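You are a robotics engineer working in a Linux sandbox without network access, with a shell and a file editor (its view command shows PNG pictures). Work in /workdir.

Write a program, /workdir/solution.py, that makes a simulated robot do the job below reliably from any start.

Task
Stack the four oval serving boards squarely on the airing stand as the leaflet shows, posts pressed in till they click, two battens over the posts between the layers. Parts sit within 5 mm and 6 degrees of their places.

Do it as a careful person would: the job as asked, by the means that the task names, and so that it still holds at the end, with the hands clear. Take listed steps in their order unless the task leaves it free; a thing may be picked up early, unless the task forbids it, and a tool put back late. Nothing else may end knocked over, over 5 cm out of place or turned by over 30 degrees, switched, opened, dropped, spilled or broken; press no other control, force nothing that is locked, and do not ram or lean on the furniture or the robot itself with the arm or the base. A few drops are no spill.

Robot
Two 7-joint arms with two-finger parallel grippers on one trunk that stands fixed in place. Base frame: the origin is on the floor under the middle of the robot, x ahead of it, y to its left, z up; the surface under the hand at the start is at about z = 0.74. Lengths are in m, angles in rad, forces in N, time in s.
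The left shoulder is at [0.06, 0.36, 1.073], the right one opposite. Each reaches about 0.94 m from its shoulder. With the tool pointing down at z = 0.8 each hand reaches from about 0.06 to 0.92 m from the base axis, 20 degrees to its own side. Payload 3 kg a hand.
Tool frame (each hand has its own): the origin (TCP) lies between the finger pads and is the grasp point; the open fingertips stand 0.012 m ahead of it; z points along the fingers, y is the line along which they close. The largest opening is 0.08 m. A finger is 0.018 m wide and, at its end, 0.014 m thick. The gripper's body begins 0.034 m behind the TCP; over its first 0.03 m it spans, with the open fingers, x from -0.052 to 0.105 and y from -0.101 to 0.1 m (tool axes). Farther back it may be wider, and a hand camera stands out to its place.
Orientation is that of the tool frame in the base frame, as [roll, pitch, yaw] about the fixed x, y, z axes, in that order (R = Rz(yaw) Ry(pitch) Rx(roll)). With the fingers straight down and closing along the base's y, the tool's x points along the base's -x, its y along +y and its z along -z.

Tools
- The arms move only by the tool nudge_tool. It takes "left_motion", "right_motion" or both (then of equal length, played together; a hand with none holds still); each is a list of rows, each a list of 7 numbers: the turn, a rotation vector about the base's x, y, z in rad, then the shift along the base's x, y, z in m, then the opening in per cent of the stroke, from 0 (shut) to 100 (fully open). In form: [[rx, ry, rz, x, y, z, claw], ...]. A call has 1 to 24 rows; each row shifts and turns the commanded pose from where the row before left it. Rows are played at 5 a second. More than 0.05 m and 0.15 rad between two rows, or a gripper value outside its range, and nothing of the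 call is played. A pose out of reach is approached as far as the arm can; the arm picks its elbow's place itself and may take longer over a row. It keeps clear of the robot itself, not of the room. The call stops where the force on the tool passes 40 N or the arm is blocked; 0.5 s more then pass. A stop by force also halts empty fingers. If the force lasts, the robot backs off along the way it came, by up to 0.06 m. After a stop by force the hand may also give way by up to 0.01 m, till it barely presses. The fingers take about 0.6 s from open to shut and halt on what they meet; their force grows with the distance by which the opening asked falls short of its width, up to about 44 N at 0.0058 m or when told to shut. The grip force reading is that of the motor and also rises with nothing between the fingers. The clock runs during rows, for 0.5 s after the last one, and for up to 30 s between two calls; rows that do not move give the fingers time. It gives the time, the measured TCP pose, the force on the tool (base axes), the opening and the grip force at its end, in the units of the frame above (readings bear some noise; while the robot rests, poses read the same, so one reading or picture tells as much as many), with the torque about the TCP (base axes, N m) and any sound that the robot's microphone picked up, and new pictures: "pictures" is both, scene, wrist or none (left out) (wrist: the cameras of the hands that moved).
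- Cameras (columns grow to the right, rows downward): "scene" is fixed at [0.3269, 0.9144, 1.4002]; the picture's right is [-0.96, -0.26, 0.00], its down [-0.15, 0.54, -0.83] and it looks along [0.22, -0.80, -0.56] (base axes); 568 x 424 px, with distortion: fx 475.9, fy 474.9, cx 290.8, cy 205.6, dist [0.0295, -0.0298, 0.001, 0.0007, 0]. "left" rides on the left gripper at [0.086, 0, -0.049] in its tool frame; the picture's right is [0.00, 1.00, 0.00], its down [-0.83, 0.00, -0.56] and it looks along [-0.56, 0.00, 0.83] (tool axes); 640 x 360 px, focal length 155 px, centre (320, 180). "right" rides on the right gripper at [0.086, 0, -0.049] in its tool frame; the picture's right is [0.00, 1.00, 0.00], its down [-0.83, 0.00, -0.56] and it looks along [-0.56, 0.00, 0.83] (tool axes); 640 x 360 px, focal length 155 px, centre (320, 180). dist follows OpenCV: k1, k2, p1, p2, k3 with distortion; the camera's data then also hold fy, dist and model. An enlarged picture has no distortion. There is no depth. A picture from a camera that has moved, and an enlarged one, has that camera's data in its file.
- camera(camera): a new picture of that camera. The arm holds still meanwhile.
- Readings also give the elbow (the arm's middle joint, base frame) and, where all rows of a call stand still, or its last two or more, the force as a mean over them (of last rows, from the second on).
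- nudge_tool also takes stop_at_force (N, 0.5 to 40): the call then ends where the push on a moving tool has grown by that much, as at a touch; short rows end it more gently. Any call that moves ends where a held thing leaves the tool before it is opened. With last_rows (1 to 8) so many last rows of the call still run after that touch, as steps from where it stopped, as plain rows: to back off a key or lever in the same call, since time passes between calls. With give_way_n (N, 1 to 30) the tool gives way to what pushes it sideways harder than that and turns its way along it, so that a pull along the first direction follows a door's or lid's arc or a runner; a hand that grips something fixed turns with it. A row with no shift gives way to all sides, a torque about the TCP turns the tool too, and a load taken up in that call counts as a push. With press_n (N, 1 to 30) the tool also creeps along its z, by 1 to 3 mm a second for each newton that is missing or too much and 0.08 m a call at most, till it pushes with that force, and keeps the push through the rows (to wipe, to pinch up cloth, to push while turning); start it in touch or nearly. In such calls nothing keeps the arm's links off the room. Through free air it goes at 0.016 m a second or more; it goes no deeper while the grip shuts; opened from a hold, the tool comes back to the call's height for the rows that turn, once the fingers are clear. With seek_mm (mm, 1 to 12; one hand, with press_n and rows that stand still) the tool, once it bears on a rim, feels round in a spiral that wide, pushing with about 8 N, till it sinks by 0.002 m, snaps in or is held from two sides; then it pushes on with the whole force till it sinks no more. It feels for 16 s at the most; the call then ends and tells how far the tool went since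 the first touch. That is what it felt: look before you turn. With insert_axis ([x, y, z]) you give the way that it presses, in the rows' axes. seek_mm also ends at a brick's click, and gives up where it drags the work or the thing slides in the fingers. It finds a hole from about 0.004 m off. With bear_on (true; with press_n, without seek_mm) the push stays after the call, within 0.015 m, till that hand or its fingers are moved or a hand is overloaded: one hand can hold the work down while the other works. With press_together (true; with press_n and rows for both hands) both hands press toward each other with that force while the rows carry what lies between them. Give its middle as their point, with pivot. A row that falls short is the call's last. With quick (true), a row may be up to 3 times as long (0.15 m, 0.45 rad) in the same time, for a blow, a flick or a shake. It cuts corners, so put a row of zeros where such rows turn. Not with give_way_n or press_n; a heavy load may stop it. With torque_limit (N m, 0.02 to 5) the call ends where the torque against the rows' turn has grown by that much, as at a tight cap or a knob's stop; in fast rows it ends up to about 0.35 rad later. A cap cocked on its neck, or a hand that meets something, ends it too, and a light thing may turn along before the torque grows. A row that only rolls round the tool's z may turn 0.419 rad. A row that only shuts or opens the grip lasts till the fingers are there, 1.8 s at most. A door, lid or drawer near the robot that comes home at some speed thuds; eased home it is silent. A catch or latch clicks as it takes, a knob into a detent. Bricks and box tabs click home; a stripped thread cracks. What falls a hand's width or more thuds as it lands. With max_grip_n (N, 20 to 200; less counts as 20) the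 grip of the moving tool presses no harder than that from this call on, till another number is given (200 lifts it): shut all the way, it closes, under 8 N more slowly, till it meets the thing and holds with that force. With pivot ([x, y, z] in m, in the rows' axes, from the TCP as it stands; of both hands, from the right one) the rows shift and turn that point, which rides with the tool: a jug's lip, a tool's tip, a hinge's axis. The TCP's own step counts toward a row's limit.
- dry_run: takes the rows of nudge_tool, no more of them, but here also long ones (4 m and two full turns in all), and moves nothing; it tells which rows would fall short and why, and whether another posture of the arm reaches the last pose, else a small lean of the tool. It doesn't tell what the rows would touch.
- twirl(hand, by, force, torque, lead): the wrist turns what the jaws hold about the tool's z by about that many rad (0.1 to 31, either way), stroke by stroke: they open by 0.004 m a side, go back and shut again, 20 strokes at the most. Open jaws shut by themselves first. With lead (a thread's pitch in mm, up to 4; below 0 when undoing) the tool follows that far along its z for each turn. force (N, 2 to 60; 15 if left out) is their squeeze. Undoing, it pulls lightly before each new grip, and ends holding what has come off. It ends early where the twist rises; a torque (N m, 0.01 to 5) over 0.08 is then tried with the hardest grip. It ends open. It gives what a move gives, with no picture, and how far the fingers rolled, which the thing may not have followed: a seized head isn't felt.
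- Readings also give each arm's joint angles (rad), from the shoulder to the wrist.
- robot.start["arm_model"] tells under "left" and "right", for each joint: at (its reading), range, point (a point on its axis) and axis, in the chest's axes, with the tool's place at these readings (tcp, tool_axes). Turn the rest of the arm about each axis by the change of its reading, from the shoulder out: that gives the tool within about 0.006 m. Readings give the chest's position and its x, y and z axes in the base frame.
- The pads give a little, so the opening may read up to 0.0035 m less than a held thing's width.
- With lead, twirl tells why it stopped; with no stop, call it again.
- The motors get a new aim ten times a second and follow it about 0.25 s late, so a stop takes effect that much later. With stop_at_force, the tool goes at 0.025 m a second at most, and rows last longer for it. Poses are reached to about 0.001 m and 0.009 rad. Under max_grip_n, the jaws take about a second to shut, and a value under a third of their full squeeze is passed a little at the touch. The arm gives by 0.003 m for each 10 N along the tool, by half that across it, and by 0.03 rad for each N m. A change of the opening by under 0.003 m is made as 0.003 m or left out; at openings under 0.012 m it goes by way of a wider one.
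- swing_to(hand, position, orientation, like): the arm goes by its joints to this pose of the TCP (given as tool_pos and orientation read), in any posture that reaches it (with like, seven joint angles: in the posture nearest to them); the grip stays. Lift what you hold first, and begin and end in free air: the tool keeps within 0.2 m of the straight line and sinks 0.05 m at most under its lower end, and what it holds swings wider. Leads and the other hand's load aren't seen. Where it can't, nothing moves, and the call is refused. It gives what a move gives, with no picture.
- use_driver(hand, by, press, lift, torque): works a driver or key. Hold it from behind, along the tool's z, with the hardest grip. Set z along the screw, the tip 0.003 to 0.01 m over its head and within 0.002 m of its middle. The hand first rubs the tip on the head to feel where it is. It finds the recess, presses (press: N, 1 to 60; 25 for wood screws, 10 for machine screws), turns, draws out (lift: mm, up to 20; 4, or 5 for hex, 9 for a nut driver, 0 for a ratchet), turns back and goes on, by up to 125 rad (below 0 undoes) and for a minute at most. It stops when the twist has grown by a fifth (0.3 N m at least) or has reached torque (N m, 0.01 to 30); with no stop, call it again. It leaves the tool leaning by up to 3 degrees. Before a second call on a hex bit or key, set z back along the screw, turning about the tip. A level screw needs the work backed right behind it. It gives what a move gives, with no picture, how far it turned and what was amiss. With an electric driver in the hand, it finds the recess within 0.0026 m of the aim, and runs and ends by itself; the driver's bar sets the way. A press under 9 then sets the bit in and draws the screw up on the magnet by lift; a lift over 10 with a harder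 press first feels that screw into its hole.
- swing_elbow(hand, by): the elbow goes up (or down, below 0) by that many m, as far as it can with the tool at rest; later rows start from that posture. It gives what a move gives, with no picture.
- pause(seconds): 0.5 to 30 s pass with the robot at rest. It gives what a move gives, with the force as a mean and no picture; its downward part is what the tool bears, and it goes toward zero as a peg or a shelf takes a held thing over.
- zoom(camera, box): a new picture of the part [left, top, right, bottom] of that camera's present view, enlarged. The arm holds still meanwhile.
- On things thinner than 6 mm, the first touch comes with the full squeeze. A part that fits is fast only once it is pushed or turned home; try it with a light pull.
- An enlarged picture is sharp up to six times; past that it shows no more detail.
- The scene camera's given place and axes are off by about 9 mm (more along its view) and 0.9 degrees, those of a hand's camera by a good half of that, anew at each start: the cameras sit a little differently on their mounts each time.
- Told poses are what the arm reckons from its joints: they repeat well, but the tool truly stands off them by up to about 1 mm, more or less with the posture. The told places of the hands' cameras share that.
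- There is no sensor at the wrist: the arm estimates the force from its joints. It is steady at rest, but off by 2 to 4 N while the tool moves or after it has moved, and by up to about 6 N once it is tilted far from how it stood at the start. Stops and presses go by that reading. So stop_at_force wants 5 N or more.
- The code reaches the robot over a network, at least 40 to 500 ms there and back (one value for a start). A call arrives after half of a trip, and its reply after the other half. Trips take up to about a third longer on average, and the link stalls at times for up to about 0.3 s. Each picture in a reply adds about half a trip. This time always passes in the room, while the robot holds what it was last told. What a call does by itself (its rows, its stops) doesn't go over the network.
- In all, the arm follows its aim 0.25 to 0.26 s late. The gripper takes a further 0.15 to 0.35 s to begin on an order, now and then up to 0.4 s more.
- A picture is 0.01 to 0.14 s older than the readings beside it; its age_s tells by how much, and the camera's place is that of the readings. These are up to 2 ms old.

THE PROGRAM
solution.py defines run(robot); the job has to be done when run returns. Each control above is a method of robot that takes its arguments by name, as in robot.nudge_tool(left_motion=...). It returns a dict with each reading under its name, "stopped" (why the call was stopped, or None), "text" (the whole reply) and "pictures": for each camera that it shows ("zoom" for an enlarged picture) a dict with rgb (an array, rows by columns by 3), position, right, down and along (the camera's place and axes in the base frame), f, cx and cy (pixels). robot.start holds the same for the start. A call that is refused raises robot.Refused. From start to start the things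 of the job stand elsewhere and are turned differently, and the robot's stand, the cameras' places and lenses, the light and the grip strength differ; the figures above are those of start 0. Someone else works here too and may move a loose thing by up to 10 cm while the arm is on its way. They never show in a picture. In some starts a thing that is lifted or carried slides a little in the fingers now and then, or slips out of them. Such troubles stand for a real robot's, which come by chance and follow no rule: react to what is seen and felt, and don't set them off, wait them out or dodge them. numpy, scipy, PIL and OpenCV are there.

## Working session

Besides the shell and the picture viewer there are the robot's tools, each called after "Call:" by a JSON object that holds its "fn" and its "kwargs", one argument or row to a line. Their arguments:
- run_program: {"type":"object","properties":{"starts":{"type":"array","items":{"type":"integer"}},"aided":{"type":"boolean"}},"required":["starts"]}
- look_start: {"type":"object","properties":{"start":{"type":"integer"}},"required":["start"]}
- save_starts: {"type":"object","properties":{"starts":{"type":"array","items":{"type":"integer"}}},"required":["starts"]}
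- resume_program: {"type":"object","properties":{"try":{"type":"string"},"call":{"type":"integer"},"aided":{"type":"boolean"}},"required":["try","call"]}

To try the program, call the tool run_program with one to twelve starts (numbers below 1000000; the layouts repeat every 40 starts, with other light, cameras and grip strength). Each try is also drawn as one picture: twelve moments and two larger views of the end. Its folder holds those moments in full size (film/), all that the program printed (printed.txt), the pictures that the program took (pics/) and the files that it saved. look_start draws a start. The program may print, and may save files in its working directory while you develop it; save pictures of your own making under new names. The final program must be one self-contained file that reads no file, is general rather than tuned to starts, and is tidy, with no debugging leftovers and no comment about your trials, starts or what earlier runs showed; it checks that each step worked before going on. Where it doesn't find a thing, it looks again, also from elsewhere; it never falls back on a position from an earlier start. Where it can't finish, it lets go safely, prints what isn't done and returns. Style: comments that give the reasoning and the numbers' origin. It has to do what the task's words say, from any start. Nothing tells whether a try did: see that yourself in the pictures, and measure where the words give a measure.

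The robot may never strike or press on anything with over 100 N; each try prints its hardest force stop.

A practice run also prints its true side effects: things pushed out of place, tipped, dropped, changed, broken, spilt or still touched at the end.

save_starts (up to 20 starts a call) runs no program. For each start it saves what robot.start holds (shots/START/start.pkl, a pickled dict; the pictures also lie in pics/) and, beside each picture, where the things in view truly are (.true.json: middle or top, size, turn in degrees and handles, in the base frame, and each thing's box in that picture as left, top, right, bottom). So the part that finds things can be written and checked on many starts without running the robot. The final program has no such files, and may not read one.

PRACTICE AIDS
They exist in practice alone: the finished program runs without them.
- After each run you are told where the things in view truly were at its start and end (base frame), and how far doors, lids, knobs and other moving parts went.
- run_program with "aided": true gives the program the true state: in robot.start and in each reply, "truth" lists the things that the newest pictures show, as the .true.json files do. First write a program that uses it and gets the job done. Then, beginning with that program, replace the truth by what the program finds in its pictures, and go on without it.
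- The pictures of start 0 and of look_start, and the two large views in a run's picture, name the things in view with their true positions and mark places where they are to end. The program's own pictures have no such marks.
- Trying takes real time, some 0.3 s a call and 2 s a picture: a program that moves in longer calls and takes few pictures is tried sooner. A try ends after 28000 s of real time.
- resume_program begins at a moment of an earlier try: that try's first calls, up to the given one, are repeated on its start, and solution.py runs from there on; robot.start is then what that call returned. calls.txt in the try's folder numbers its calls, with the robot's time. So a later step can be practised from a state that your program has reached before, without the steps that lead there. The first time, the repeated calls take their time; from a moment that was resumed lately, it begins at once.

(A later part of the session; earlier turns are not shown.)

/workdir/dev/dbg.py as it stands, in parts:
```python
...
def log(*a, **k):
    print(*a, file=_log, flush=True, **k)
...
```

```bash
cd /workdir; ls runs/016_start1 | grep -v '^v[0-9]' | tr '\n' ' '; sed -i 's|def rundir(n): .*|def rundir(n): return glob.glob("/workdir/runs/%03d_start%s" % (int(str(n).split(".")[0]), (str(n).split(".")+["*"])[1]))[0]|' dev/off.py; cat > dev/lg.sh <<'E'
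#!/bin/sh
# lg.sh 016_start1 before after : context round troubles
grep -B$2 -A$3 ${4:+-m$4} TROUBLE /workdir/runs/$1/log.txt | sed 's/<put_[a-z]*//; s/<take_[a-z]*//; s/move<travel/trav/' | cut -c1-${W:-210}
E
chmod +x dev/lg.sh; grep -A24 'STEP (1, 0, 0)' runs/016_start1/log.txt | tail -16 | cut -c1-260; echo; W=300 dev/lg.sh 016_start10 6 0; echo; dev/lg.sh 016_start15 32 0 | grep -v trim
```

```text
calls.txt film film.png fits.pkl log.txt pics printed.txt solution.py    LOOK 16 left put_post zoom 1.9
   FIT 20 [16] fit<refit<put_post share 0.73 d [-3.4  1.5  0. ] [0.  0.  0.1] at [0.6171 0.0278 0.74  ] -13.3
78.8 l 5 move<travel<put_post p [0.6872, -0.0826, 0.9632] F [2.1, 0.9, 0.6] op 0.0126 q [0.9, 0.7, -0.3, 1.4, 0.3, 0.8, -0.1] 
80.1 l 3 move<put_post p [0.6892, -0.0834, 0.9375] F [0.4, 0.5, 15.7] op 0.013 q [0.8, 0.7, -0.3, 1.4, 0.3, 0.7, -0.1] 
81.0 l 1 move<put_post p [0.6895, -0.0834, 0.9324] F [0.7, 0.7, 20.8] op 0.0131 q [0.8, 0.7, -0.3, 1.4, 0.3, 0.7, -0.1] 
81.8 l 1 move<put_post p [0.6889, -0.0834, 0.9282] F [1.1, 1.0, 22.7] op 0.0133 q [0.8, 0.7, -0.3, 1.5, 0.3, 0.7, -0.1] 
   LOOK 17 left put_post zoom 1.0
   LOOK 18 left put_post zoom 6.0
   FIT 21 [17, 18] put_post share 0.72 d [-0.6 -0.9 -1. ] [ 0.2  1.8 -0. ] at [ 0.6886 -0.0839  0.9274] -34.9
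83.6 l 2 move<put_post p [0.6808, -0.0762, 0.9279] F [2.5, -1.0, 23.3] op 0.0134 q [0.9, 0.7, -0.3, 1.6, 0.3, 0.6, -0.2] 
84.5 l 1 move<trim<put_post p [0.6803, -0.0755, 0.9274] F [1.2, -0.3, 24.7] op 0.0134 q [0.8, 0.7, -0.3, 1.6, 0.3, 0.6, -0.2] 
85.3 l 1 move<trim<put_post p [0.68, -0.075, 0.9274] F [0.2, 0.3, 27.2] op 0.0134 q [0.8, 0.7, -0.3, 1.6, 0.3, 0.6, -0.2] 
86.2 l 1 move<trim<put_post p [0.682, -0.0734, 0.9274] F [-0.7, 0.1, 34.2] op 0.0135 q [0.8, 0.7, -0.3, 1.5, 0.3, 0.7, -0.2] 
87.0 l 1 move<trim<put_post p [0.6807, -0.0739, 0.9275] F [0.5, 0.8, 37.8] op 0.0135 q [0.8, 0.7, -0.3, 1.6, 0.3, 0.6, -0.2] 
87.9 l 1 move<trim<put_post p [0.6808, -0.0743, 0.9275] F [-0.2, 1.2, 39.4] op 0.0135 q [0.8, 0.7, -0.3, 1.6, 0.3, 0.6, -0.2] 
88.8 l 1 move<trim<put_post p [0.6785, -0.0754, 0.917] F [0.9, -0.2, 24.6] op 0.0135 q [0.8, 0.7, -0.3, 1.6, 0.3, 0.6, -0.2] 

182.1 r SWING park<use p [0.38, -0.4795, 1.1202] miss 0.5 op 0.08 q [-0.3, -0.7, -0.0, 2.6, -0.0, 1.2, -0.3] 
185.4 l 13 trav<go_over p [0.5722, 0.489, 1.1177] F [-1.3, 0.8, 1.1] op 0.0397 q [-0.4, 0.0, 0.1, 1.9, 0.3, 1.4, 0.9] 
   LOOK 34 left look_for_boards zoom 1.0
187.9 l 6 trav<go_over p [0.7348, 0.4884, 1.118] F [0.6, 0.6, 0.0] op 0.0397 q [-0.3, 0.6, 0.1, 1.1, 0.2, 1.6, 1.1] 
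   LOOK 35 left look_for_boards zoom 1.0
193.3 l 16 trav p [0.2643, 0.4624, 1.0391] F [-0.2, 0.4, 1.3] op 0.0368 q [-1.5, -1.6, 0.6, 3.0, 1.0, 1.8, 1.4] ["left hand out of reach, approached as far as the arm can: row 13 (row 13: the arm would meet the robot's body; short by 0.042 m and 0.122 rad)"]
TROUBLE the left arm was stopped on its way trav
196.6 l 13 trav<go_over p [0.5726, 0.4877, 1.1192] F [-0.7, -0.4, 1.0] op 0.0368 q [-2.1, -0.6, 1.5, 1.9, 0.8, 1.7, 0.6] 
   LOOK 36 left look_for_boards zoom 1.0
199.1 l 6 trav<go_over p [0.7345, 0.4884, 1.1185] F [-0.7, 1.3, -0.4] op 0.0368 q [-2.8, -0.9, 2.0, 1.1, 1.0, 1.9, 0.8] 
   LOOK 37 left look_for_boards zoom 1.0
203.9 l 16 trav p [0.2656, 0.4596, 1.0398] F [1.0, 0.0, 2.8] op 0.0368 q [-1.5, -1.6, 0.6, 3.0, 1.0, 1.8, 1.4] ["left hand out of reach, approached as far as the arm can: row 13 (row 13: the arm would meet the robot's body; short by 0.041 m and 0.122 rad)"]
TROUBLE the left arm was stopped on its way trav
--
   LOOK 38 left look_for_boards zoom 1.0
209.6 l 6 trav<go_over p [0.7344, 0.4875, 1.1176] F [-0.7, 0.6, 0.5] op 0.0368 q [-2.8, -0.9, 2.0, 1.1, 1.0, 1.9, 0.8] 
   LOOK 39 left look_for_boards zoom 1.0
214.3 l 13 trav p [0.2639, 0.4558, 1.0174] F [0.1, 0.3, -0.1] op 0.0368 q [-1.1, -1.1, 0.7, 2.9, 0.4, 1.5, -0.8] 
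   LOOK 40 left take_board zoom 1.0
   FIT 33 [40] fit_board_on_edge share 0.03 d [1.3 0.  6. ] [ 0.1 -2.3  0. ] at [0.1985 0.4589 0.832 ] 179.7
TROUBLE a board is no longer where it was take_board

106.9 l 5 feel 6 p [0.6266, 0.2104, 0.9213] F [-1.1, 0.7, 0.9] op 0.0134 q [1.0, 0.3, -0.7, 2.3, 0.5, 0.4, -0.4] ['stopped in row 4 (left hand): touch']
   LOOK 23 left put_post zoom 6.0
   FIT 24 [23] put_post share 0.36 d [-0.9 -0.7  0. ] [ 0. -0. -0.] at [0.6269 0.2098 0.782 ] -14.5
107.8 l 1 move p [0.6266, 0.2103, 0.9243] F [-1.3, 0.4, -1.5] op 0.0134 q [1.0, 0.3, -0.8, 2.3, 0.5, 0.4, -0.4] 
109.9 l 5 feel 6 p [0.6277, 0.211, 0.9214] F [-1.0, -0.6, 0.3] op 0.0134 q [1.0, 0.3, -0.7, 2.3, 0.5, 0.4, -0.4] ['stopped in row 4 (left hand): touch']
111.1 l 4 feel 6 p [0.6273, 0.2106, 0.9214] F [-1.1, -0.1, 0.6] op 0.0134 q [1.0, 0.3, -0.7, 2.3, 0.5, 0.4, -0.4] ['stopped in row 3 (left hand): touch']
   LOOK 24 left put_post zoom 6.0
   FIT 25 [24] put_post share 0.38 d [-0.7  0.4  0. ] [-0. -0.  0.] at [0.6274 0.211  0.782 ] -14.5
112.0 l 1 move p [0.6272, 0.2107, 0.9242] F [-0.5, 0.3, -1.8] op 0.0134 q [1.0, 0.3, -0.7, 2.3, 0.5, 0.4, -0.4] 
115.7 l 5 feel 6 p [0.6278, 0.2099, 0.9214] F [-1.1, 0.5, 0.5] op 0.0134 q [1.0, 0.3, -0.7, 2.3, 0.5, 0.4, -0.4] ['stopped in row 4 (left hand): touch']
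116.9 l 4 feel 6 p [0.6279, 0.2098, 0.9214] F [0.2, 1.1, -0.2] op 0.0134 q [1.0, 0.3, -0.7, 2.3, 0.5, 0.4, -0.4] ['stopped in row 3 (left hand): touch']
   LOOK 25 left put_post zoom 6.0
   FIT 26 [25] put_post share 0.40 d [-0.8  0.2  0. ] [-0.  0.  0.] at [0.6272 0.2106 0.782 ] -14.5
117.9 l 1 move p [0.6281, 0.21, 0.9243] F [-0.7, -0.5, -1.4] op 0.0134 q [1.0, 0.3, -0.7, 2.3, 0.5, 0.4, -0.4] 
119.4 l 5 feel 6 p [0.6278, 0.2096, 0.9214] F [-0.3, 1.3, 1.1] op 0.0134 q [1.0, 0.3, -0.7, 2.3, 0.5, 0.4, -0.4] ['stopped in row 5 (left hand): touch']
120.7 l 4 feel 6 p [0.6278, 0.2096, 0.9214] F [0.0, 0.4, 0.4] op 0.0134 q [1.0, 0.3, -0.7, 2.3, 0.5, 0.4, -0.4] ['stopped in row 4 (left hand): touch']
   LOOK 26 left put_post zoom 6.0
   FIT 27 [26] put_post share 0.37 d [0.3 0.1 0. ] [0. 0. 0.] at [0.6274 0.2104 0.782 ] -14.5
121.7 l 1 move p [0.6279, 0.2098, 0.9242] F [-0.2, 0.6, -0.6] op 0.0134 q [1.0, 0.3, -0.7, 2.3, 0.5, 0.4, -0.3] 
123.1 l 5 feel 6 p [0.6277, 0.2093, 0.9213] F [-0.4, 0.6, 0.6] op 0.0134 q [1.0, 0.3, -0.7, 2.3, 0.5, 0.4, -0.4] ['stopped in row 5 (left hand): touch']
124.2 l 3 feel 6 p [0.6277, 0.2094, 0.9213] F [-1.1, 0.9, -0.5] op 0.0134 q [1.0, 0.3, -0.7, 2.3, 0.5, 0.4, -0.4] ['stopped in row 3 (left hand): touch']
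   LOOK 27 left put_post zoom 6.0
   FIT 28 [27] put_post share 0.36 d [-0.2  0.1  0. ] [0. 0. 0.] at [0.6272 0.2103 0.782 ] -14.5
125.2 l 1 move p [0.6277, 0.2097, 0.9241] F [0.4, -0.7, 0.1] op 0.0134 q [1.0, 0.3, -0.7, 2.3, 0.5, 0.4, -0.3] 
TROUBLE a peg does not find its socket put_post
```

```bash
cd /workdir && wc -l dev/p*.py dev/dbg.py && cat dev/p1_base.py dev/p2_arm.py
```

```text
  115 dev/p1_base.py
  193 dev/p2_arm.py
  139 dev/p3_eye.py
  162 dev/p4_fit.py
  168 dev/p5_find.py
   73 dev/p6_stack.py
  449 dev/p7_job.py
   72 dev/dbg.py
 1371 total
"""Stack four serving boards on the airing stand: four posts, then boards with two battens between.

The left hand presses the posts in and lays the boards; either hand threads the battens. Things are
found in the hand cameras' pictures by fitting their known shapes, and looked at again just before
they are touched, since they may have been moved or may have slid in the fingers.
"""
from functools import cached_property
from itertools import combinations, permutations, product

import cv2
import numpy as np
from scipy.optimize import least_squares
from scipy.spatial.transform import Rotation

# ----------------------------------------------------------------------------
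# Sizes of the kit in metres, measured in calibrated close-up pictures.
# Stand frame: origin on the table under its middle, x along the boards, y along the rails.
# ----------------------------------------------------------------------------
TABLE = 0.74
RAIL_TOP = 0.042
HOLE_X, HOLE_Y = 0.085, 0.0865
CORNERS = np.array([[-1, -1], [1, -1], [-1, 1], [1, 1]]) * [HOLE_X, HOLE_Y]
SOCKET_D, BATTEN_HOLE_D = 0.0108, 0.0158
POST_R, POST_LEN, PEG_LEN = 0.007, 0.159, 0.015
POST_FOOT = TABLE + 0.007                               # the end of a post's peg in the holder
POST_TOP = TABLE + RAIL_TOP - PEG_LEN + POST_LEN        # the top of a post that has clicked home
BATTEN = np.array([0.208, 0.026, 0.020])
BOARD = np.array([0.320, 0.154, 0.018])
RACK_MIDDLE = TABLE + 0.092                             # the middle of a board on edge in the rack
RACK_PITCH = 0.058
LAYERS = 4
UP = np.array([0.0, 0.0, 1.0])


def level(layer):
    """Height above the table of the underside of a layer's board (the lowest is layer 0)."""
    return RAIL_TOP + layer * (BOARD[2] + BATTEN[2])


class Trouble(Exception):
    """A step could not be done."""


# ----------------------------------------------------------------------------
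# Poses: 4 x 4 matrices. Angles given to these helpers are in degrees.
# ----------------------------------------------------------------------------
inv = np.linalg.inv
norm = np.linalg.norm


def shift(x=0.0, y=0.0, z=0.0):
    T = np.eye(4)
    T[:3, 3] = x, y, z
    return T


def turn(axis, degrees):
    T = np.eye(4)
    T[:3, :3] = Rotation.from_euler(axis, degrees, degrees=True).as_matrix()
    return T


def flat(x, y, yaw, z=TABLE):
    """The pose of a thing that lies level."""
    return shift(x, y, z) @ turn("z", yaw)


def twist(v):
    """A pose from three shifts and a rotation vector."""
    T = shift(*v[:3])
    T[:3, :3] = Rotation.from_rotvec(v[3:6]).as_matrix()
    return T


def apply(T, points):
    return np.asarray(points, float) @ T[:3, :3].T + T[:3, 3]


def direction(v):
    return np.degrees(np.arctan2(v[1], v[0]))


def wrap(angle, period=360.0):
    return (angle + period / 2) % period - period / 2


def between(A, B):
    """Rotation vector and shift, in base axes, that lead from pose A to pose B."""
    return Rotation.from_matrix(B[:3, :3] @ A[:3, :3].T).as_rotvec(), B[:3, 3] - A[:3, 3]


def apart(A, B):
    return norm(B[:3, 3] - A[:3, 3])


def at_height(T, z):
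    return shift(z=z - T[2, 3]) @ T


def hand_down(point, heading=0.0, lean=0.0):
    """Fingers down. At heading 0 the camera is on the robot's side and the jaws close along y.
    A positive lean (about the closing line) lowers the camera and points the fingers away from it."""
    return shift(*point) @ turn("z", heading) @ np.diag([-1.0, 1, -1, 1]) @ turn("y", -lean)


def heading_of(T):
    return direction(T[:2, 1]) - 90


def box(x, y, z):
    return np.array([[a, b, c] for a in x for b in y for c in z], float)


def around(point, radius, below=0.0, above=0.0):
    return np.asarray(point) + box((-radius, radius), (-radius, radius), (-below, above))


# ----------------------------------------------------------------------------
# The arms
# ----------------------------------------------------------------------------
STROKE = 0.08
CRUISE = 0.99       # an empty hand, or one with a batten, passes 4 cm over the posts
HIGH = 1.09         # a post or a board hangs 0.14 m under the grasp point


class Arm:
    """One arm with its gripper. Rows are relative to the commanded pose, so that is tracked as aim."""

    def __init__(self, robot, side, readings):
        self.robot, self.side, self.readings = robot, side, readings
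        self.sign = 1 if side == "left" else -1
        self.shoulder = np.array([0.06, 0.36 * self.sign, 1.073])
        self.aim = self.pose
        self.gap = min(self.opening, STROKE)
        self.heard = ""

    @property
    def pose(self):
        T = shift(*self.readings[self.side + "_tool_pos"])
        T[:3, :3] = Rotation.from_euler("xyz", self.readings[self.side + "_orientation"]).as_matrix()
        return T

    @property
    def opening(self):
        return self.readings[self.side + "_opening"]

    def holds(self, width):
        """The pads give, so the opening may read up to 3.5 mm under a held thing's width."""
        return width - 0.004 < self.opening < width + 0.003

    # What the arm can reach

    def bearing(self, point):
        return direction(np.asarray(point)[:2] - self.shoulder[:2])

    def slack(self, T):
        """How far the arm is from being stretched. From the arm's model: the last joint lies 0.21 m
        behind the grasp point and 0.088 m beside the wrist, which gets 0.719 m from the shoulder."""
        way = T[:3, 3] - 0.21 * T[:3, 2] - self.shoulder
        along = way @ T[:3, 2]
        return 0.719 - np.hypot(along, norm(way - along * T[:3, 2]) - 0.088)

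    def roll(self, T):
        """About the last joint's angle for a hand that points down; it runs from -209 to 119 degrees."""
        return wrap(self.sign * (heading_of(T) - self.bearing(T[:3, 3])) + 45) - 45

    def can_take(self, *poses):
        return all(self.slack(T) > 0.004 and -196 < self.roll(T) < 108 for T in poses)

    def within_reach(self, T):
        """The pose, drawn level toward the shoulder if it is too far."""
        inward = np.append(self.shoulder[:2] - T[:2, 3], 0)
        for _ in range(60):
            if self.slack(T) < 0.004:
                T = shift(*0.004 * inward / norm(inward)) @ T
        return T

    # Moving

    def play(self, rows, **options):
        reply = self.robot.nudge_tool(**{self.side + "_motion": rows}, **options)
        self.readings.update(reply)
        self.heard += " ".join(line for line in reply["text"].splitlines() if line.startswith("heard"))
        return reply

    def rows(self, goals, step, gaps=None):
        """Rows along straight lines through the goals; a row turns 3 rad for each metre it may go."""
        rows, last, gap = [], self.aim, self.gap
        for k, goal in enumerate(goals):
            spin, way = between(last, goal)
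            count = int(max(1, np.ceil(max(norm(way), norm(spin) / 3) / step)))
            new_gap = gap if gaps is None else gaps[k]
            for width in np.linspace(gap, new_gap, count + 1)[1:]:
                rows.append([float(v) for v in (*spin / count, *way / count, np.clip(100 * width / STROKE, 0, 100))])
            last, gap = goal, new_gap
        return rows

    def run(self, goals, step, gaps=None, **options):
        """Go through the goals; tells whether the arm got to the end."""
        rows = self.rows(goals, step, gaps)
        for first in range(0, len(rows), 24):
            part = rows[first:first + 24]
            reply = self.play(part, **options)
            self.gap = part[-1][6] * STROKE / 100
            if reply["stopped"] or "out of reach" in reply["text"]:
                self.aim = self.pose
                return False
        self.aim = goals[-1]
        return True

    def move(self, *goals, step=0.04, gaps=None):
        """A move through free air. The arm settles within 3 mm of its aim; more means that the aim has
        been reset by a stop, and the rest is made up."""
        for _ in range(3):
            if not self.run(goals, step, gaps):
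                raise Trouble(f"the {self.side} arm was stopped on its way")
            spin, way = between(self.pose, self.aim)
            if norm(way) < 0.0035 and norm(spin) < 0.02:
                return
            goals, gaps, self.aim = goals[-1:], None, self.pose

    def feel(self, goal, force=7, step=0.002):
        """Move slowly till something is in the way; returns the distance left. The force reading
        wanders by 2 to 4 N in motion, so a stop counts only when a fresh start gains nothing."""
        left = apart(self.pose, goal)
        while not self.run([goal], step, stop_at_force=force):
            before, left = left, apart(self.pose, goal)
            if left < 0.002 or before - left < 0.002:
                return left
        return 0.0

    def trim(self, local, target):
        """Bring a point of the tool frame over a target. The joints move in steps of about 1 mm at
        the tool, so the corrections are damped and half a millimetre has to do."""
        for gain in (1.0, 0.7, 0.5, 0.4):
            miss = target - apply(self.pose, local)
            if norm(miss[:2]) < 0.0005 and abs(miss[2]) < 0.0012:
                return
            self.move(shift(*gain * miss) @ self.aim)

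    def grip(self, gap):
        self.gap = gap
        self.play([[0.0] * 6 + [100 * gap / STROKE]] * 2)

    def route(self, goal, height):
        """Waypoints up to a height and across to over the goal, the hand turning the way its joint allows."""
        first, last = (self.within_reach(at_height(T, max(height, T[2, 3]))) for T in (self.aim, goal))
        by = self.sign * (self.roll(last) - self.roll(first)) + self.bearing(last[:3, 3]) - self.bearing(first[:3, 3])
        if abs(by) < 120:
            return [first, last]
        middle = turn("z", by / 2) @ first
        middle[:3, 3] = (first[:3, 3] + last[:3, 3]) / 2
        return [first, self.within_reach(middle), last]

    def travel(self, goal, height=CRUISE, gap=None, step=0.045):
        way = self.route(goal, height) + [goal]
        self.move(*way, step=step, gaps=None if gap is None else [self.gap] + [gap] * (len(way) - 1))

    def rise(self, height):
        self.move(self.within_reach(at_height(self.aim, max(height, self.aim[2, 3]))))

    def swing(self, goal, posture):
        """Go by the joints, to the posture nearest the given one."""
        try:
            reply = self.robot.swing_to(hand=self.side, position=goal[:3, 3].tolist(), like=posture,
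                                        orientation=Rotation.from_matrix(goal[:3, :3]).as_euler("xyz").tolist())
        except self.robot.Refused:
            raise Trouble(f"the {self.side} arm finds no way to a pose") from None
        self.readings.update(reply)
        self.aim = self.pose if reply["stopped"] else goal
        if reply["stopped"]:
            raise Trouble(f"the {self.side} arm was stopped in a swing")

    def park(self):
        """Near its own shoulder, clear of all that the other arm does. This also brings the elbow
        back up, which wanders inward over many straight moves."""
        goal = hand_down([0.38, 0.48 * self.sign, 1.12])
        if apart(self.aim, goal) > 0.01:
            if self.aim[2, 3] < CRUISE - 0.005:
                self.move(at_height(self.aim, CRUISE))
            self.rise(HIGH)
            self.swing(goal, [-0.3, -0.7, 0, 2.6, 0, 1.3, -0.3])


def hand_points(gap):
    """Points on the outside of the hand, in the tool frame, as far as it comes near things."""
    fingers = [box((-0.009, 0, 0.009), s * (gap / 2 + np.array(y)), z) for s in (-1, 1)
               for y, z in (((0, 0.014), (0.012, -0.011)), ((0.026,), (-0.025,)))]
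    body = box((-0.03, 0, 0.029), np.linspace(-0.1, 0.1, 21), (-0.034, -0.06, -0.09))
    lump = box((-0.04, -0.052), (-0.0175, 0, 0.0175), (-0.046, -0.086))
    stalk = [box((x,), (-0.008, 0, 0.008), (z,)) for x, z in np.linspace((0.03, -0.09), (0.094, -0.048), 17)]
    camera = [box((x,), (-0.016, 0, 0.016), (z,)) for x, z in ((0.094, -0.048), (0.103, -0.06), (0.112, -0.073))]
    wrist = [ring(r, z) for r, z in ((0.045, -0.107), (0.048, -0.15), (0.065, -0.2), (0.065, -0.26))]
    return np.vstack([*fingers, body, lump, *stalk, *camera, *wrist])


def ring(radius, z):
    angles = np.linspace(0, 2 * np.pi, 24, endpoint=False)
    return np.column_stack([radius * np.cos(angles), radius * np.sin(angles), np.full(24, z)])


def clearance(points, obstacles):
    """The least distance from points to obstacles: (level pose, half length, half width, top)."""
    least = 1.0
    for pose, half_x, half_y, top in obstacles:
        beyond = np.column_stack([np.abs(apply(inv(pose), points)[:, :2]) - [half_x, half_y], points[:, 2] - top])
        least = min(least, (norm(np.maximum(beyond, 0), axis=1) + np.minimum(beyond.max(1), 0)).min())
    return least
```

```bash
cd /workdir && cat dev/p3_eye.py dev/p4_fit.py
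```

```text
# ----------------------------------------------------------------------------
# The hand cameras
# ----------------------------------------------------------------------------
def camera_pose(picture):
    T = shift(*picture["position"])
    T[:3, :3] = Rotation.from_matrix(np.column_stack([picture[k] for k in ("right", "down", "along")])).as_matrix()
    return T


class View:
    """A picture with its pinhole camera; pixel k has its middle at coordinate k."""

    def __init__(self, picture, eye):
        self.rgb = np.asarray(picture["rgb"])
        self.f = picture["f"]
        self.centre = np.array([picture["cx"], picture["cy"]]) - 0.5
        self.told = camera_pose(picture)
        self.pose = self.told @ twist(eye.mount_error)
        self.tool = self.told @ inv(eye.mount)
        self.fingers = placed(self.tool, finger_shape(eye.arm.opening))
        self.grey = eye.grey

    def project(self, points):
        local = (np.asarray(points, float) - self.pose[:3, 3]) @ self.pose[:3, :3]
        return self.centre + self.f * local[..., :2] / np.maximum(local[..., 2:], 1e-3)

    def depth(self, points):
        return (points - self.pose[:3, 3]) @ self.pose[:3, 2]

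    def sample(self, image, points, outside=0):
        """Values of an image at points in space (a 2-D array of them)."""
        return cv2.remap(image, self.project(points).astype(np.float32), None, cv2.INTER_LINEAR, borderValue=outside)

    @cached_property
    def balanced(self):
        """The picture in units of the table's grey, which takes out brightness and colour cast."""
        return cv2.GaussianBlur(self.rgb.astype(np.float32), (0, 0), 0.7) / self.grey

    @cached_property
    def tones(self):
        """For each colour of the kit an image that is higher on it than on what lies round it."""
        r, g, b = cv2.split(self.balanced)
        redder = np.maximum(0.68 * r - g, 0)        # than pale wood, as the boards are
        return {"pale": r + 0.5 * g - 1.5 * b - 4 * redder, "blue": 2.5 * (b - r), "dark": 0.6 * r - g - 0.6 * b}


def level_grid(frame, half_x, half_y, cell):
    """Points on the xy plane of a frame, rows along its y and columns along its x."""
    x, y = np.meshgrid(np.arange(-half_x, half_x + cell / 2, cell), np.arange(-half_y, half_y + cell / 2, cell))
    return apply(frame, np.stack([x, y, 0 * x], -1))


class Eye:
    """The camera of one hand, with what has been learnt about its mount and its colours."""

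    def __init__(self, arm, picture):
        self.arm = arm
        self.mount = inv(arm.pose) @ camera_pose(picture)
        self.mount_error = np.zeros(6)
        self.grey = np.ones(3, np.float32)
        self.f, self.centre = picture["f"], np.array([picture["cx"], picture["cy"]])
        self.size = np.array(np.shape(picture["rgb"])[1::-1])

    def look(self, points=None):
        """A picture; enlarged on the given points, if any."""
        robot, side = self.arm.robot, self.arm.side
        if points is not None:
            local = apply(inv(self.arm.pose @ self.mount @ twist(self.mount_error)), np.reshape(points, (-1, 3)))
            pixels = np.clip(self.centre + self.f * local[:, :2] / np.maximum(local[:, 2:], 0.01), 0, self.size)
            low, high = pixels.min(0), pixels.max(0)
            part = max(((high - low) / self.size).max(), 1 / 6)      # six times is the sharpest
            if part < 0.9:
                corner = np.clip((low + high - part * self.size) / 2, 0, (1 - part) * self.size)
                area = [float(v) for v in (*corner, *(corner + part * self.size - 1e-6))]
                return View(robot.zoom(camera=side, box=area)["pictures"]["zoom"], self)
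        return View(robot.camera(camera=side)["pictures"][side], self)

    def aimed(self, target, heading, lean, distance):
        """The hand's pose that has the target 15 degrees above the picture's middle, clear of the
        fingers. The camera looks 34 degrees off the fingers, so a lean of -19 looks straight down."""
        T = hand_down([0, 0, 0], heading, lean)
        camera = T @ self.mount @ turn("x", 15)
        return shift(*(target - camera[:3, 3] - distance * camera[:3, 2])) @ T

    def go_over(self, target, height):
        """Bring the camera over a target, looking straight down, with whatever heading reaches best."""
        poses = [self.aimed(target, self.arm.bearing(target) + self.arm.sign * by, -19, height) for by in (70, 0, -70, -150)]
        self.arm.travel(self.arm.within_reach(next((T for T in poses if self.arm.can_take(T)), poses[-1])))

    def learn_grey(self, view):
        """The table's colour is the median of the near-neutral colours on the work area."""
        area = level_grid(flat(0.56, view.pose[1, 3], 0), 0.24, 0.4, 0.005)
        values = view.sample(view.rgb.astype(np.float32), area).reshape(-1, 3)
        values = values[(values.min(1) > 20) & (values.max(1) < 1.4 * values.min(1))]
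        if len(values):
            self.grey = view.grey = np.median(values, 0).astype(np.float32)

    def calibrate(self, target):
        """Learn how the camera sits on its mount (it is off by about 5 mm and 0.5 degrees): holes
        near the target have to come out at the same places when seen from all sides."""
        sightings = []
        for by, lean in ((80, 0), (80, 30), (0, 30), (0, 5), (-80, 0), (-80, 30)):
            pose = self.aimed(target, self.arm.bearing(target) + self.arm.sign * by, lean, 0.28 + lean / 500)
            if self.arm.can_take(pose):
                self.arm.travel(pose)
                view = self.look(around(target, 0.11))
                holes = [h for kind in (SOCKET, BATTEN_HOLE) for h in round_holes(view, *kind) if norm(h - target) < 0.17]
                if len(holes) > 2:
                    sightings.append((view, np.array(holes)))
        if len(sightings) < 4:
            raise Trouble(f"the {self.arm.side} camera sees too few holes to be calibrated on")
        self.mount_error = fit_mount(sightings, self.mount_error)


def fit_mount(sightings, start):
    """The mount error that makes the holes of any two views agree (to 0.4 mm, as the arm's poses do)."""
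    rays = [(holes - view.pose[:3, 3]) @ view.pose[:3, :3] for view, holes in sightings]

    def places(error):
        found = []
        for (view, holes), local in zip(sightings, rays):
            pose = view.told @ twist(error)
            way = local @ pose[:3, :3].T
            found.append((pose[:3, 3] + way * (holes[:, 2:] - pose[2, 3]) / way[:, 2:])[:, :2])
        return np.vstack(found)

    error, spread = start, np.array([0.004] * 3 + [0.007] * 3)
    for near, loss in ((0.025, "soft_l1"), (0.004, "cauchy")):
        xy = places(error)
        a, b = np.nonzero(np.triu(norm(xy[:, None] - xy, axis=2) < near, 1))

        def misfits(p):
            xy = places(p)
            return np.r_[(xy[a] - xy[b]).ravel() / 0.001, p / spread]

        error = least_squares(misfits, error, loss=loss, x_scale=1e-3).x
    return error


# ----------------------------------------------------------------------------
# Shapes, as lists of (convex point set, colour), and fitting their outlines to pictures
# ----------------------------------------------------------------------------
def placed(T, shape):
    return [(apply(T, points), colour) for points, colour in shape]


def hiders(shape):
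    return [(points, None) for points, _ in shape]


def board_shape():
    """Origin in its middle, z toward the large face. Three lobes each way; the underside is undercut."""
    lobes = [[(0, 77), (35, 76.4), (70, 74), (100, 68.8), (112, 61.4)],
             [(112, 61.4), (122, 60.2), (136.4, 53.4), (143.6, 42.4), (146.4, 30)],
             [(146.4, 30), (154, 25.6), (159, 14), (160, 0)]]
    profile = [(2, 9), (0, 7), (0, 2.5), (4, -4), (11, -9)]     # inset and height, mm
    return [(np.array([[sx * x * (1 - inset / 160), sy * y * (1 - inset / 77), z] for x, y in lobe
                       for inset, z in profile for sx in (-1, 1) for sy in (-1, 1)]) / 1000, "dark")
            for lobe in lobes]


def post_shape(start):
    """The part of a post from this far above the end of its peg, where its origin is."""
    return [(np.vstack([ring(POST_R, start), ring(POST_R, POST_LEN - 0.01), ring(0.0035, POST_LEN)]), "pale")]


POST_SHAPE = [(np.vstack([ring(0.005, 0), ring(0.005, PEG_LEN)]), "pale")] + post_shape(PEG_LEN)
BOARD_SHAPE = board_shape()
BATTEN_SHAPE = [(box(*np.outer(BATTEN, (-0.5, 0.5))), "pale")]
STAND_SHAPE = [(box((-0.11, 0.11), (-0.105, 0.105), (0, 0.02)), "blue"),
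               (box((-0.1, -0.07), (-0.105, 0.105), (0.02, RAIL_TOP)), "blue"),
               (box((0.07, 0.1), (-0.105, 0.105), (0.02, RAIL_TOP)), "blue")]


def finger_shape(opening):
    """The fingers and the palm in the tool frame, as things that hide others."""
    shape = [(box((-0.03, 0.028), (-0.1, 0.1), (-0.036, -0.04)), None)]
    for s in (-1, 1):
        a = s * opening / 2
        shape.append((box((-0.011, 0.011), (a - s * 0.002, a + s * 0.016), (-0.011, 0.013)), None))
        shape.append((np.vstack([box((-0.012, 0.012), (a + s * 0.005, a + s * 0.017), (-0.008,)),
                                 box((-0.013, 0.013), (a + s * 0.008, a + s * 0.028), (-0.024, -0.036))]), None))
    return shape


def outline(view, shape, spacing=5.0):
    """Points on the visible outline of a shape (later parts lie in front), their outward
    directions in the picture, and their colours. Parts of colour None only hide others."""
    height, width = view.rgb.shape[:2]
    labels = np.full((height, width), -1, np.int32)
    points, normals, owners = [np.zeros((0, 3))], [np.zeros((0, 2))], [np.zeros(0, int)]
    for index, (corners, colour) in enumerate(shape):
        corners = corners[view.depth(corners) > 0.008]
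        if len(corners) < 4:
            continue
        pixels, depth = view.project(corners), view.depth(corners)
        hull = cv2.convexHull(pixels.astype(np.float32), returnPoints=False)[:, 0]
        cv2.fillConvexPoly(labels, np.round(pixels[hull] * 8).astype(np.int32), index, shift=3)
        if colour is None:
            continue
        a, b = hull, np.roll(hull, -1)
        sides = pixels[b] - pixels[a]
        ends = np.cumsum(norm(sides, axis=1))
        along = np.arange(spacing / 2, ends[-1], spacing)
        k = np.searchsorted(ends, along)
        length = norm(sides[k], axis=1)
        part = 1 - (ends[k] - along) / length
        part = part * depth[a[k]] / (part * depth[a[k]] + (1 - part) * depth[b[k]])     # undo the perspective
        points.append(corners[a[k]] + part[:, None] * (corners[b[k]] - corners[a[k]]))
        normals.append(sides[k][:, ::-1] * [1, -1] / length[:, None])
        owners.append(np.full(len(k), index))
    points, normals, owners = np.vstack(points), np.vstack(normals), np.concatenate(owners)
    pixels = view.project(points)
    inside = np.all((pixels > 5) & (pixels < [width - 6, height - 6]), axis=1)
    points, normals, owners, pixels = points[inside], normals[inside], owners[inside], pixels[inside]
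    colours = np.array([str(colour) for _, colour in shape] + [""])
    inner, outer = (labels[tuple(np.round(pixels + d * normals).astype(int).T[::-1])] for d in (-2, 2.5))
    seen = (colours[inner] == colours[owners]) & (colours[outer] != colours[owners]) & (outer < owners)
    return points[seen], normals[seen], colours[owners[seen]]


def tone_falls(view, pixels, across, colours):
    """How far the tone of each row's colour falls from pixels - across to pixels + across."""
    fall = np.zeros(pixels.shape[:2], np.float32)
    for colour in set(colours):
        mine = colours == colour
        inner, outer = (cv2.remap(view.tones[colour], (pixels[mine] + s * across[mine, None]).astype(np.float32), None,
                                  cv2.INTER_LINEAR, borderMode=cv2.BORDER_REPLICATE) for s in (-1, 1))
        fall[mine] = inner - outer
    return fall


def edges_near(view, points, normals, colours, reach):
    """For each outline point: the offset in pixels of the best edge within reach (m), and its strength."""
    span = np.maximum(2.0, reach * view.f / view.depth(points))[:, None]
    steps = np.linspace(-1, 1, 41)
    offsets = span * steps
    pixels = view.project(points)[:, None] + offsets[..., None] * normals[:, None]
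    fall = tone_falls(view, pixels, np.maximum(1.0, span / 20) * normals, colours)
    best = (np.minimum(fall, 0.25) * (1 - 0.4 * steps ** 2) + 0.1 * fall).argmax(1)
    near = np.abs(offsets - offsets[np.arange(len(best)), best, None]) <= np.maximum(2.0, span / 10)
    peak = (fall * near).max(1)
    weight = (np.maximum(fall - 0.7 * peak[:, None], 0) + 1e-12) * near
    return (weight * offsets).sum(1) / weight.sum(1), peak


def fit_shape(views, shape, guess, spread, reaches, in_front=()):
    """Fit a shape's outline to the edges in the views, searched within each of the reaches (m) in
    turn. spread tells how far its pose may be off the guess: three shifts (m) and three turns (rad)
    in its own axes. Returns the pose and the share of the outline that lies on an edge."""
    spread = np.array(spread, float)
    free = np.diag(spread)[spread > 0]
    p, share = np.zeros(len(free)), 0.0
    for reach in reaches:
        T, matches, total = guess @ twist(p @ free), [], 0
        for view in views:
            points, normals, colours = outline(view, placed(T, shape) + hiders(in_front) + view.fingers)
            if len(points) == 0:
                continue
            offsets, strength = edges_near(view, points, normals, colours, reach)
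            total += len(points)
            points, normals, offsets = (values[strength > 0.05] for values in (points, normals, offsets))
            matches.append((view, apply(inv(T), points), normals * view.depth(points)[:, None] / view.f,
                            view.project(points) + offsets[:, None] * normals))
        if sum(len(match[1]) for match in matches) < 10:
            return guess, 0.0

        def misses(q):
            pose = guess @ twist(q @ free)
            return np.concatenate([np.sum((view.project(apply(pose, local)) - seen) * across, 1)
                                   for view, local, across, seen in matches])

        # Reweighted least squares: edges that belong to other things lose their say. Neighbouring
        # points err alike, so the whole outline counts as 30 measurements.
        tolerance = reach / 4
        for _ in range(4):
            miss = misses(p)
            weight = 1 / (1 + (miss / tolerance) ** 2) / tolerance ** 2 * 30 / len(miss)
            J = np.column_stack([(misses(p + 1e-3 * d) - miss) / 1e-3 for d in np.eye(len(p))])
            p = p - np.linalg.solve(J.T @ (weight[:, None] * J) + np.eye(len(p)), J.T @ (weight * miss) + p)
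        share = np.sum(np.abs(misses(p)) < max(2 * tolerance, 0.0006)) / total
    return guess @ twist(p @ free), share


def search_shape(view, shape, guess):
    """The level pose within 12 cm and 40 degrees of the guess where the outline shows best."""
    points, normals, colours = outline(view, placed(guess, shape) + view.fingers, spacing=12.0)
    if len(points) == 0:
        return guess
    local, across = apply(inv(guess), points), normals * 0.004 * view.f / view.depth(points)[:, None]
    shifts = level_grid(np.eye(4), 0.12, 0.12, 0.004).reshape(-1, 3)
    best, most = guess, 0.0
    for yaw in np.arange(-40, 41, 2.5):
        T = guess @ turn("z", yaw)
        falls = tone_falls(view, view.project(apply(T, local)[:, None] + shifts), across, colours)
        scores = np.clip(falls, -0.2, 0.2).mean(0)
        if scores.max() > most:
            best, most = shift(*shifts[scores.argmax()]) @ T, scores.max()
    return best
```

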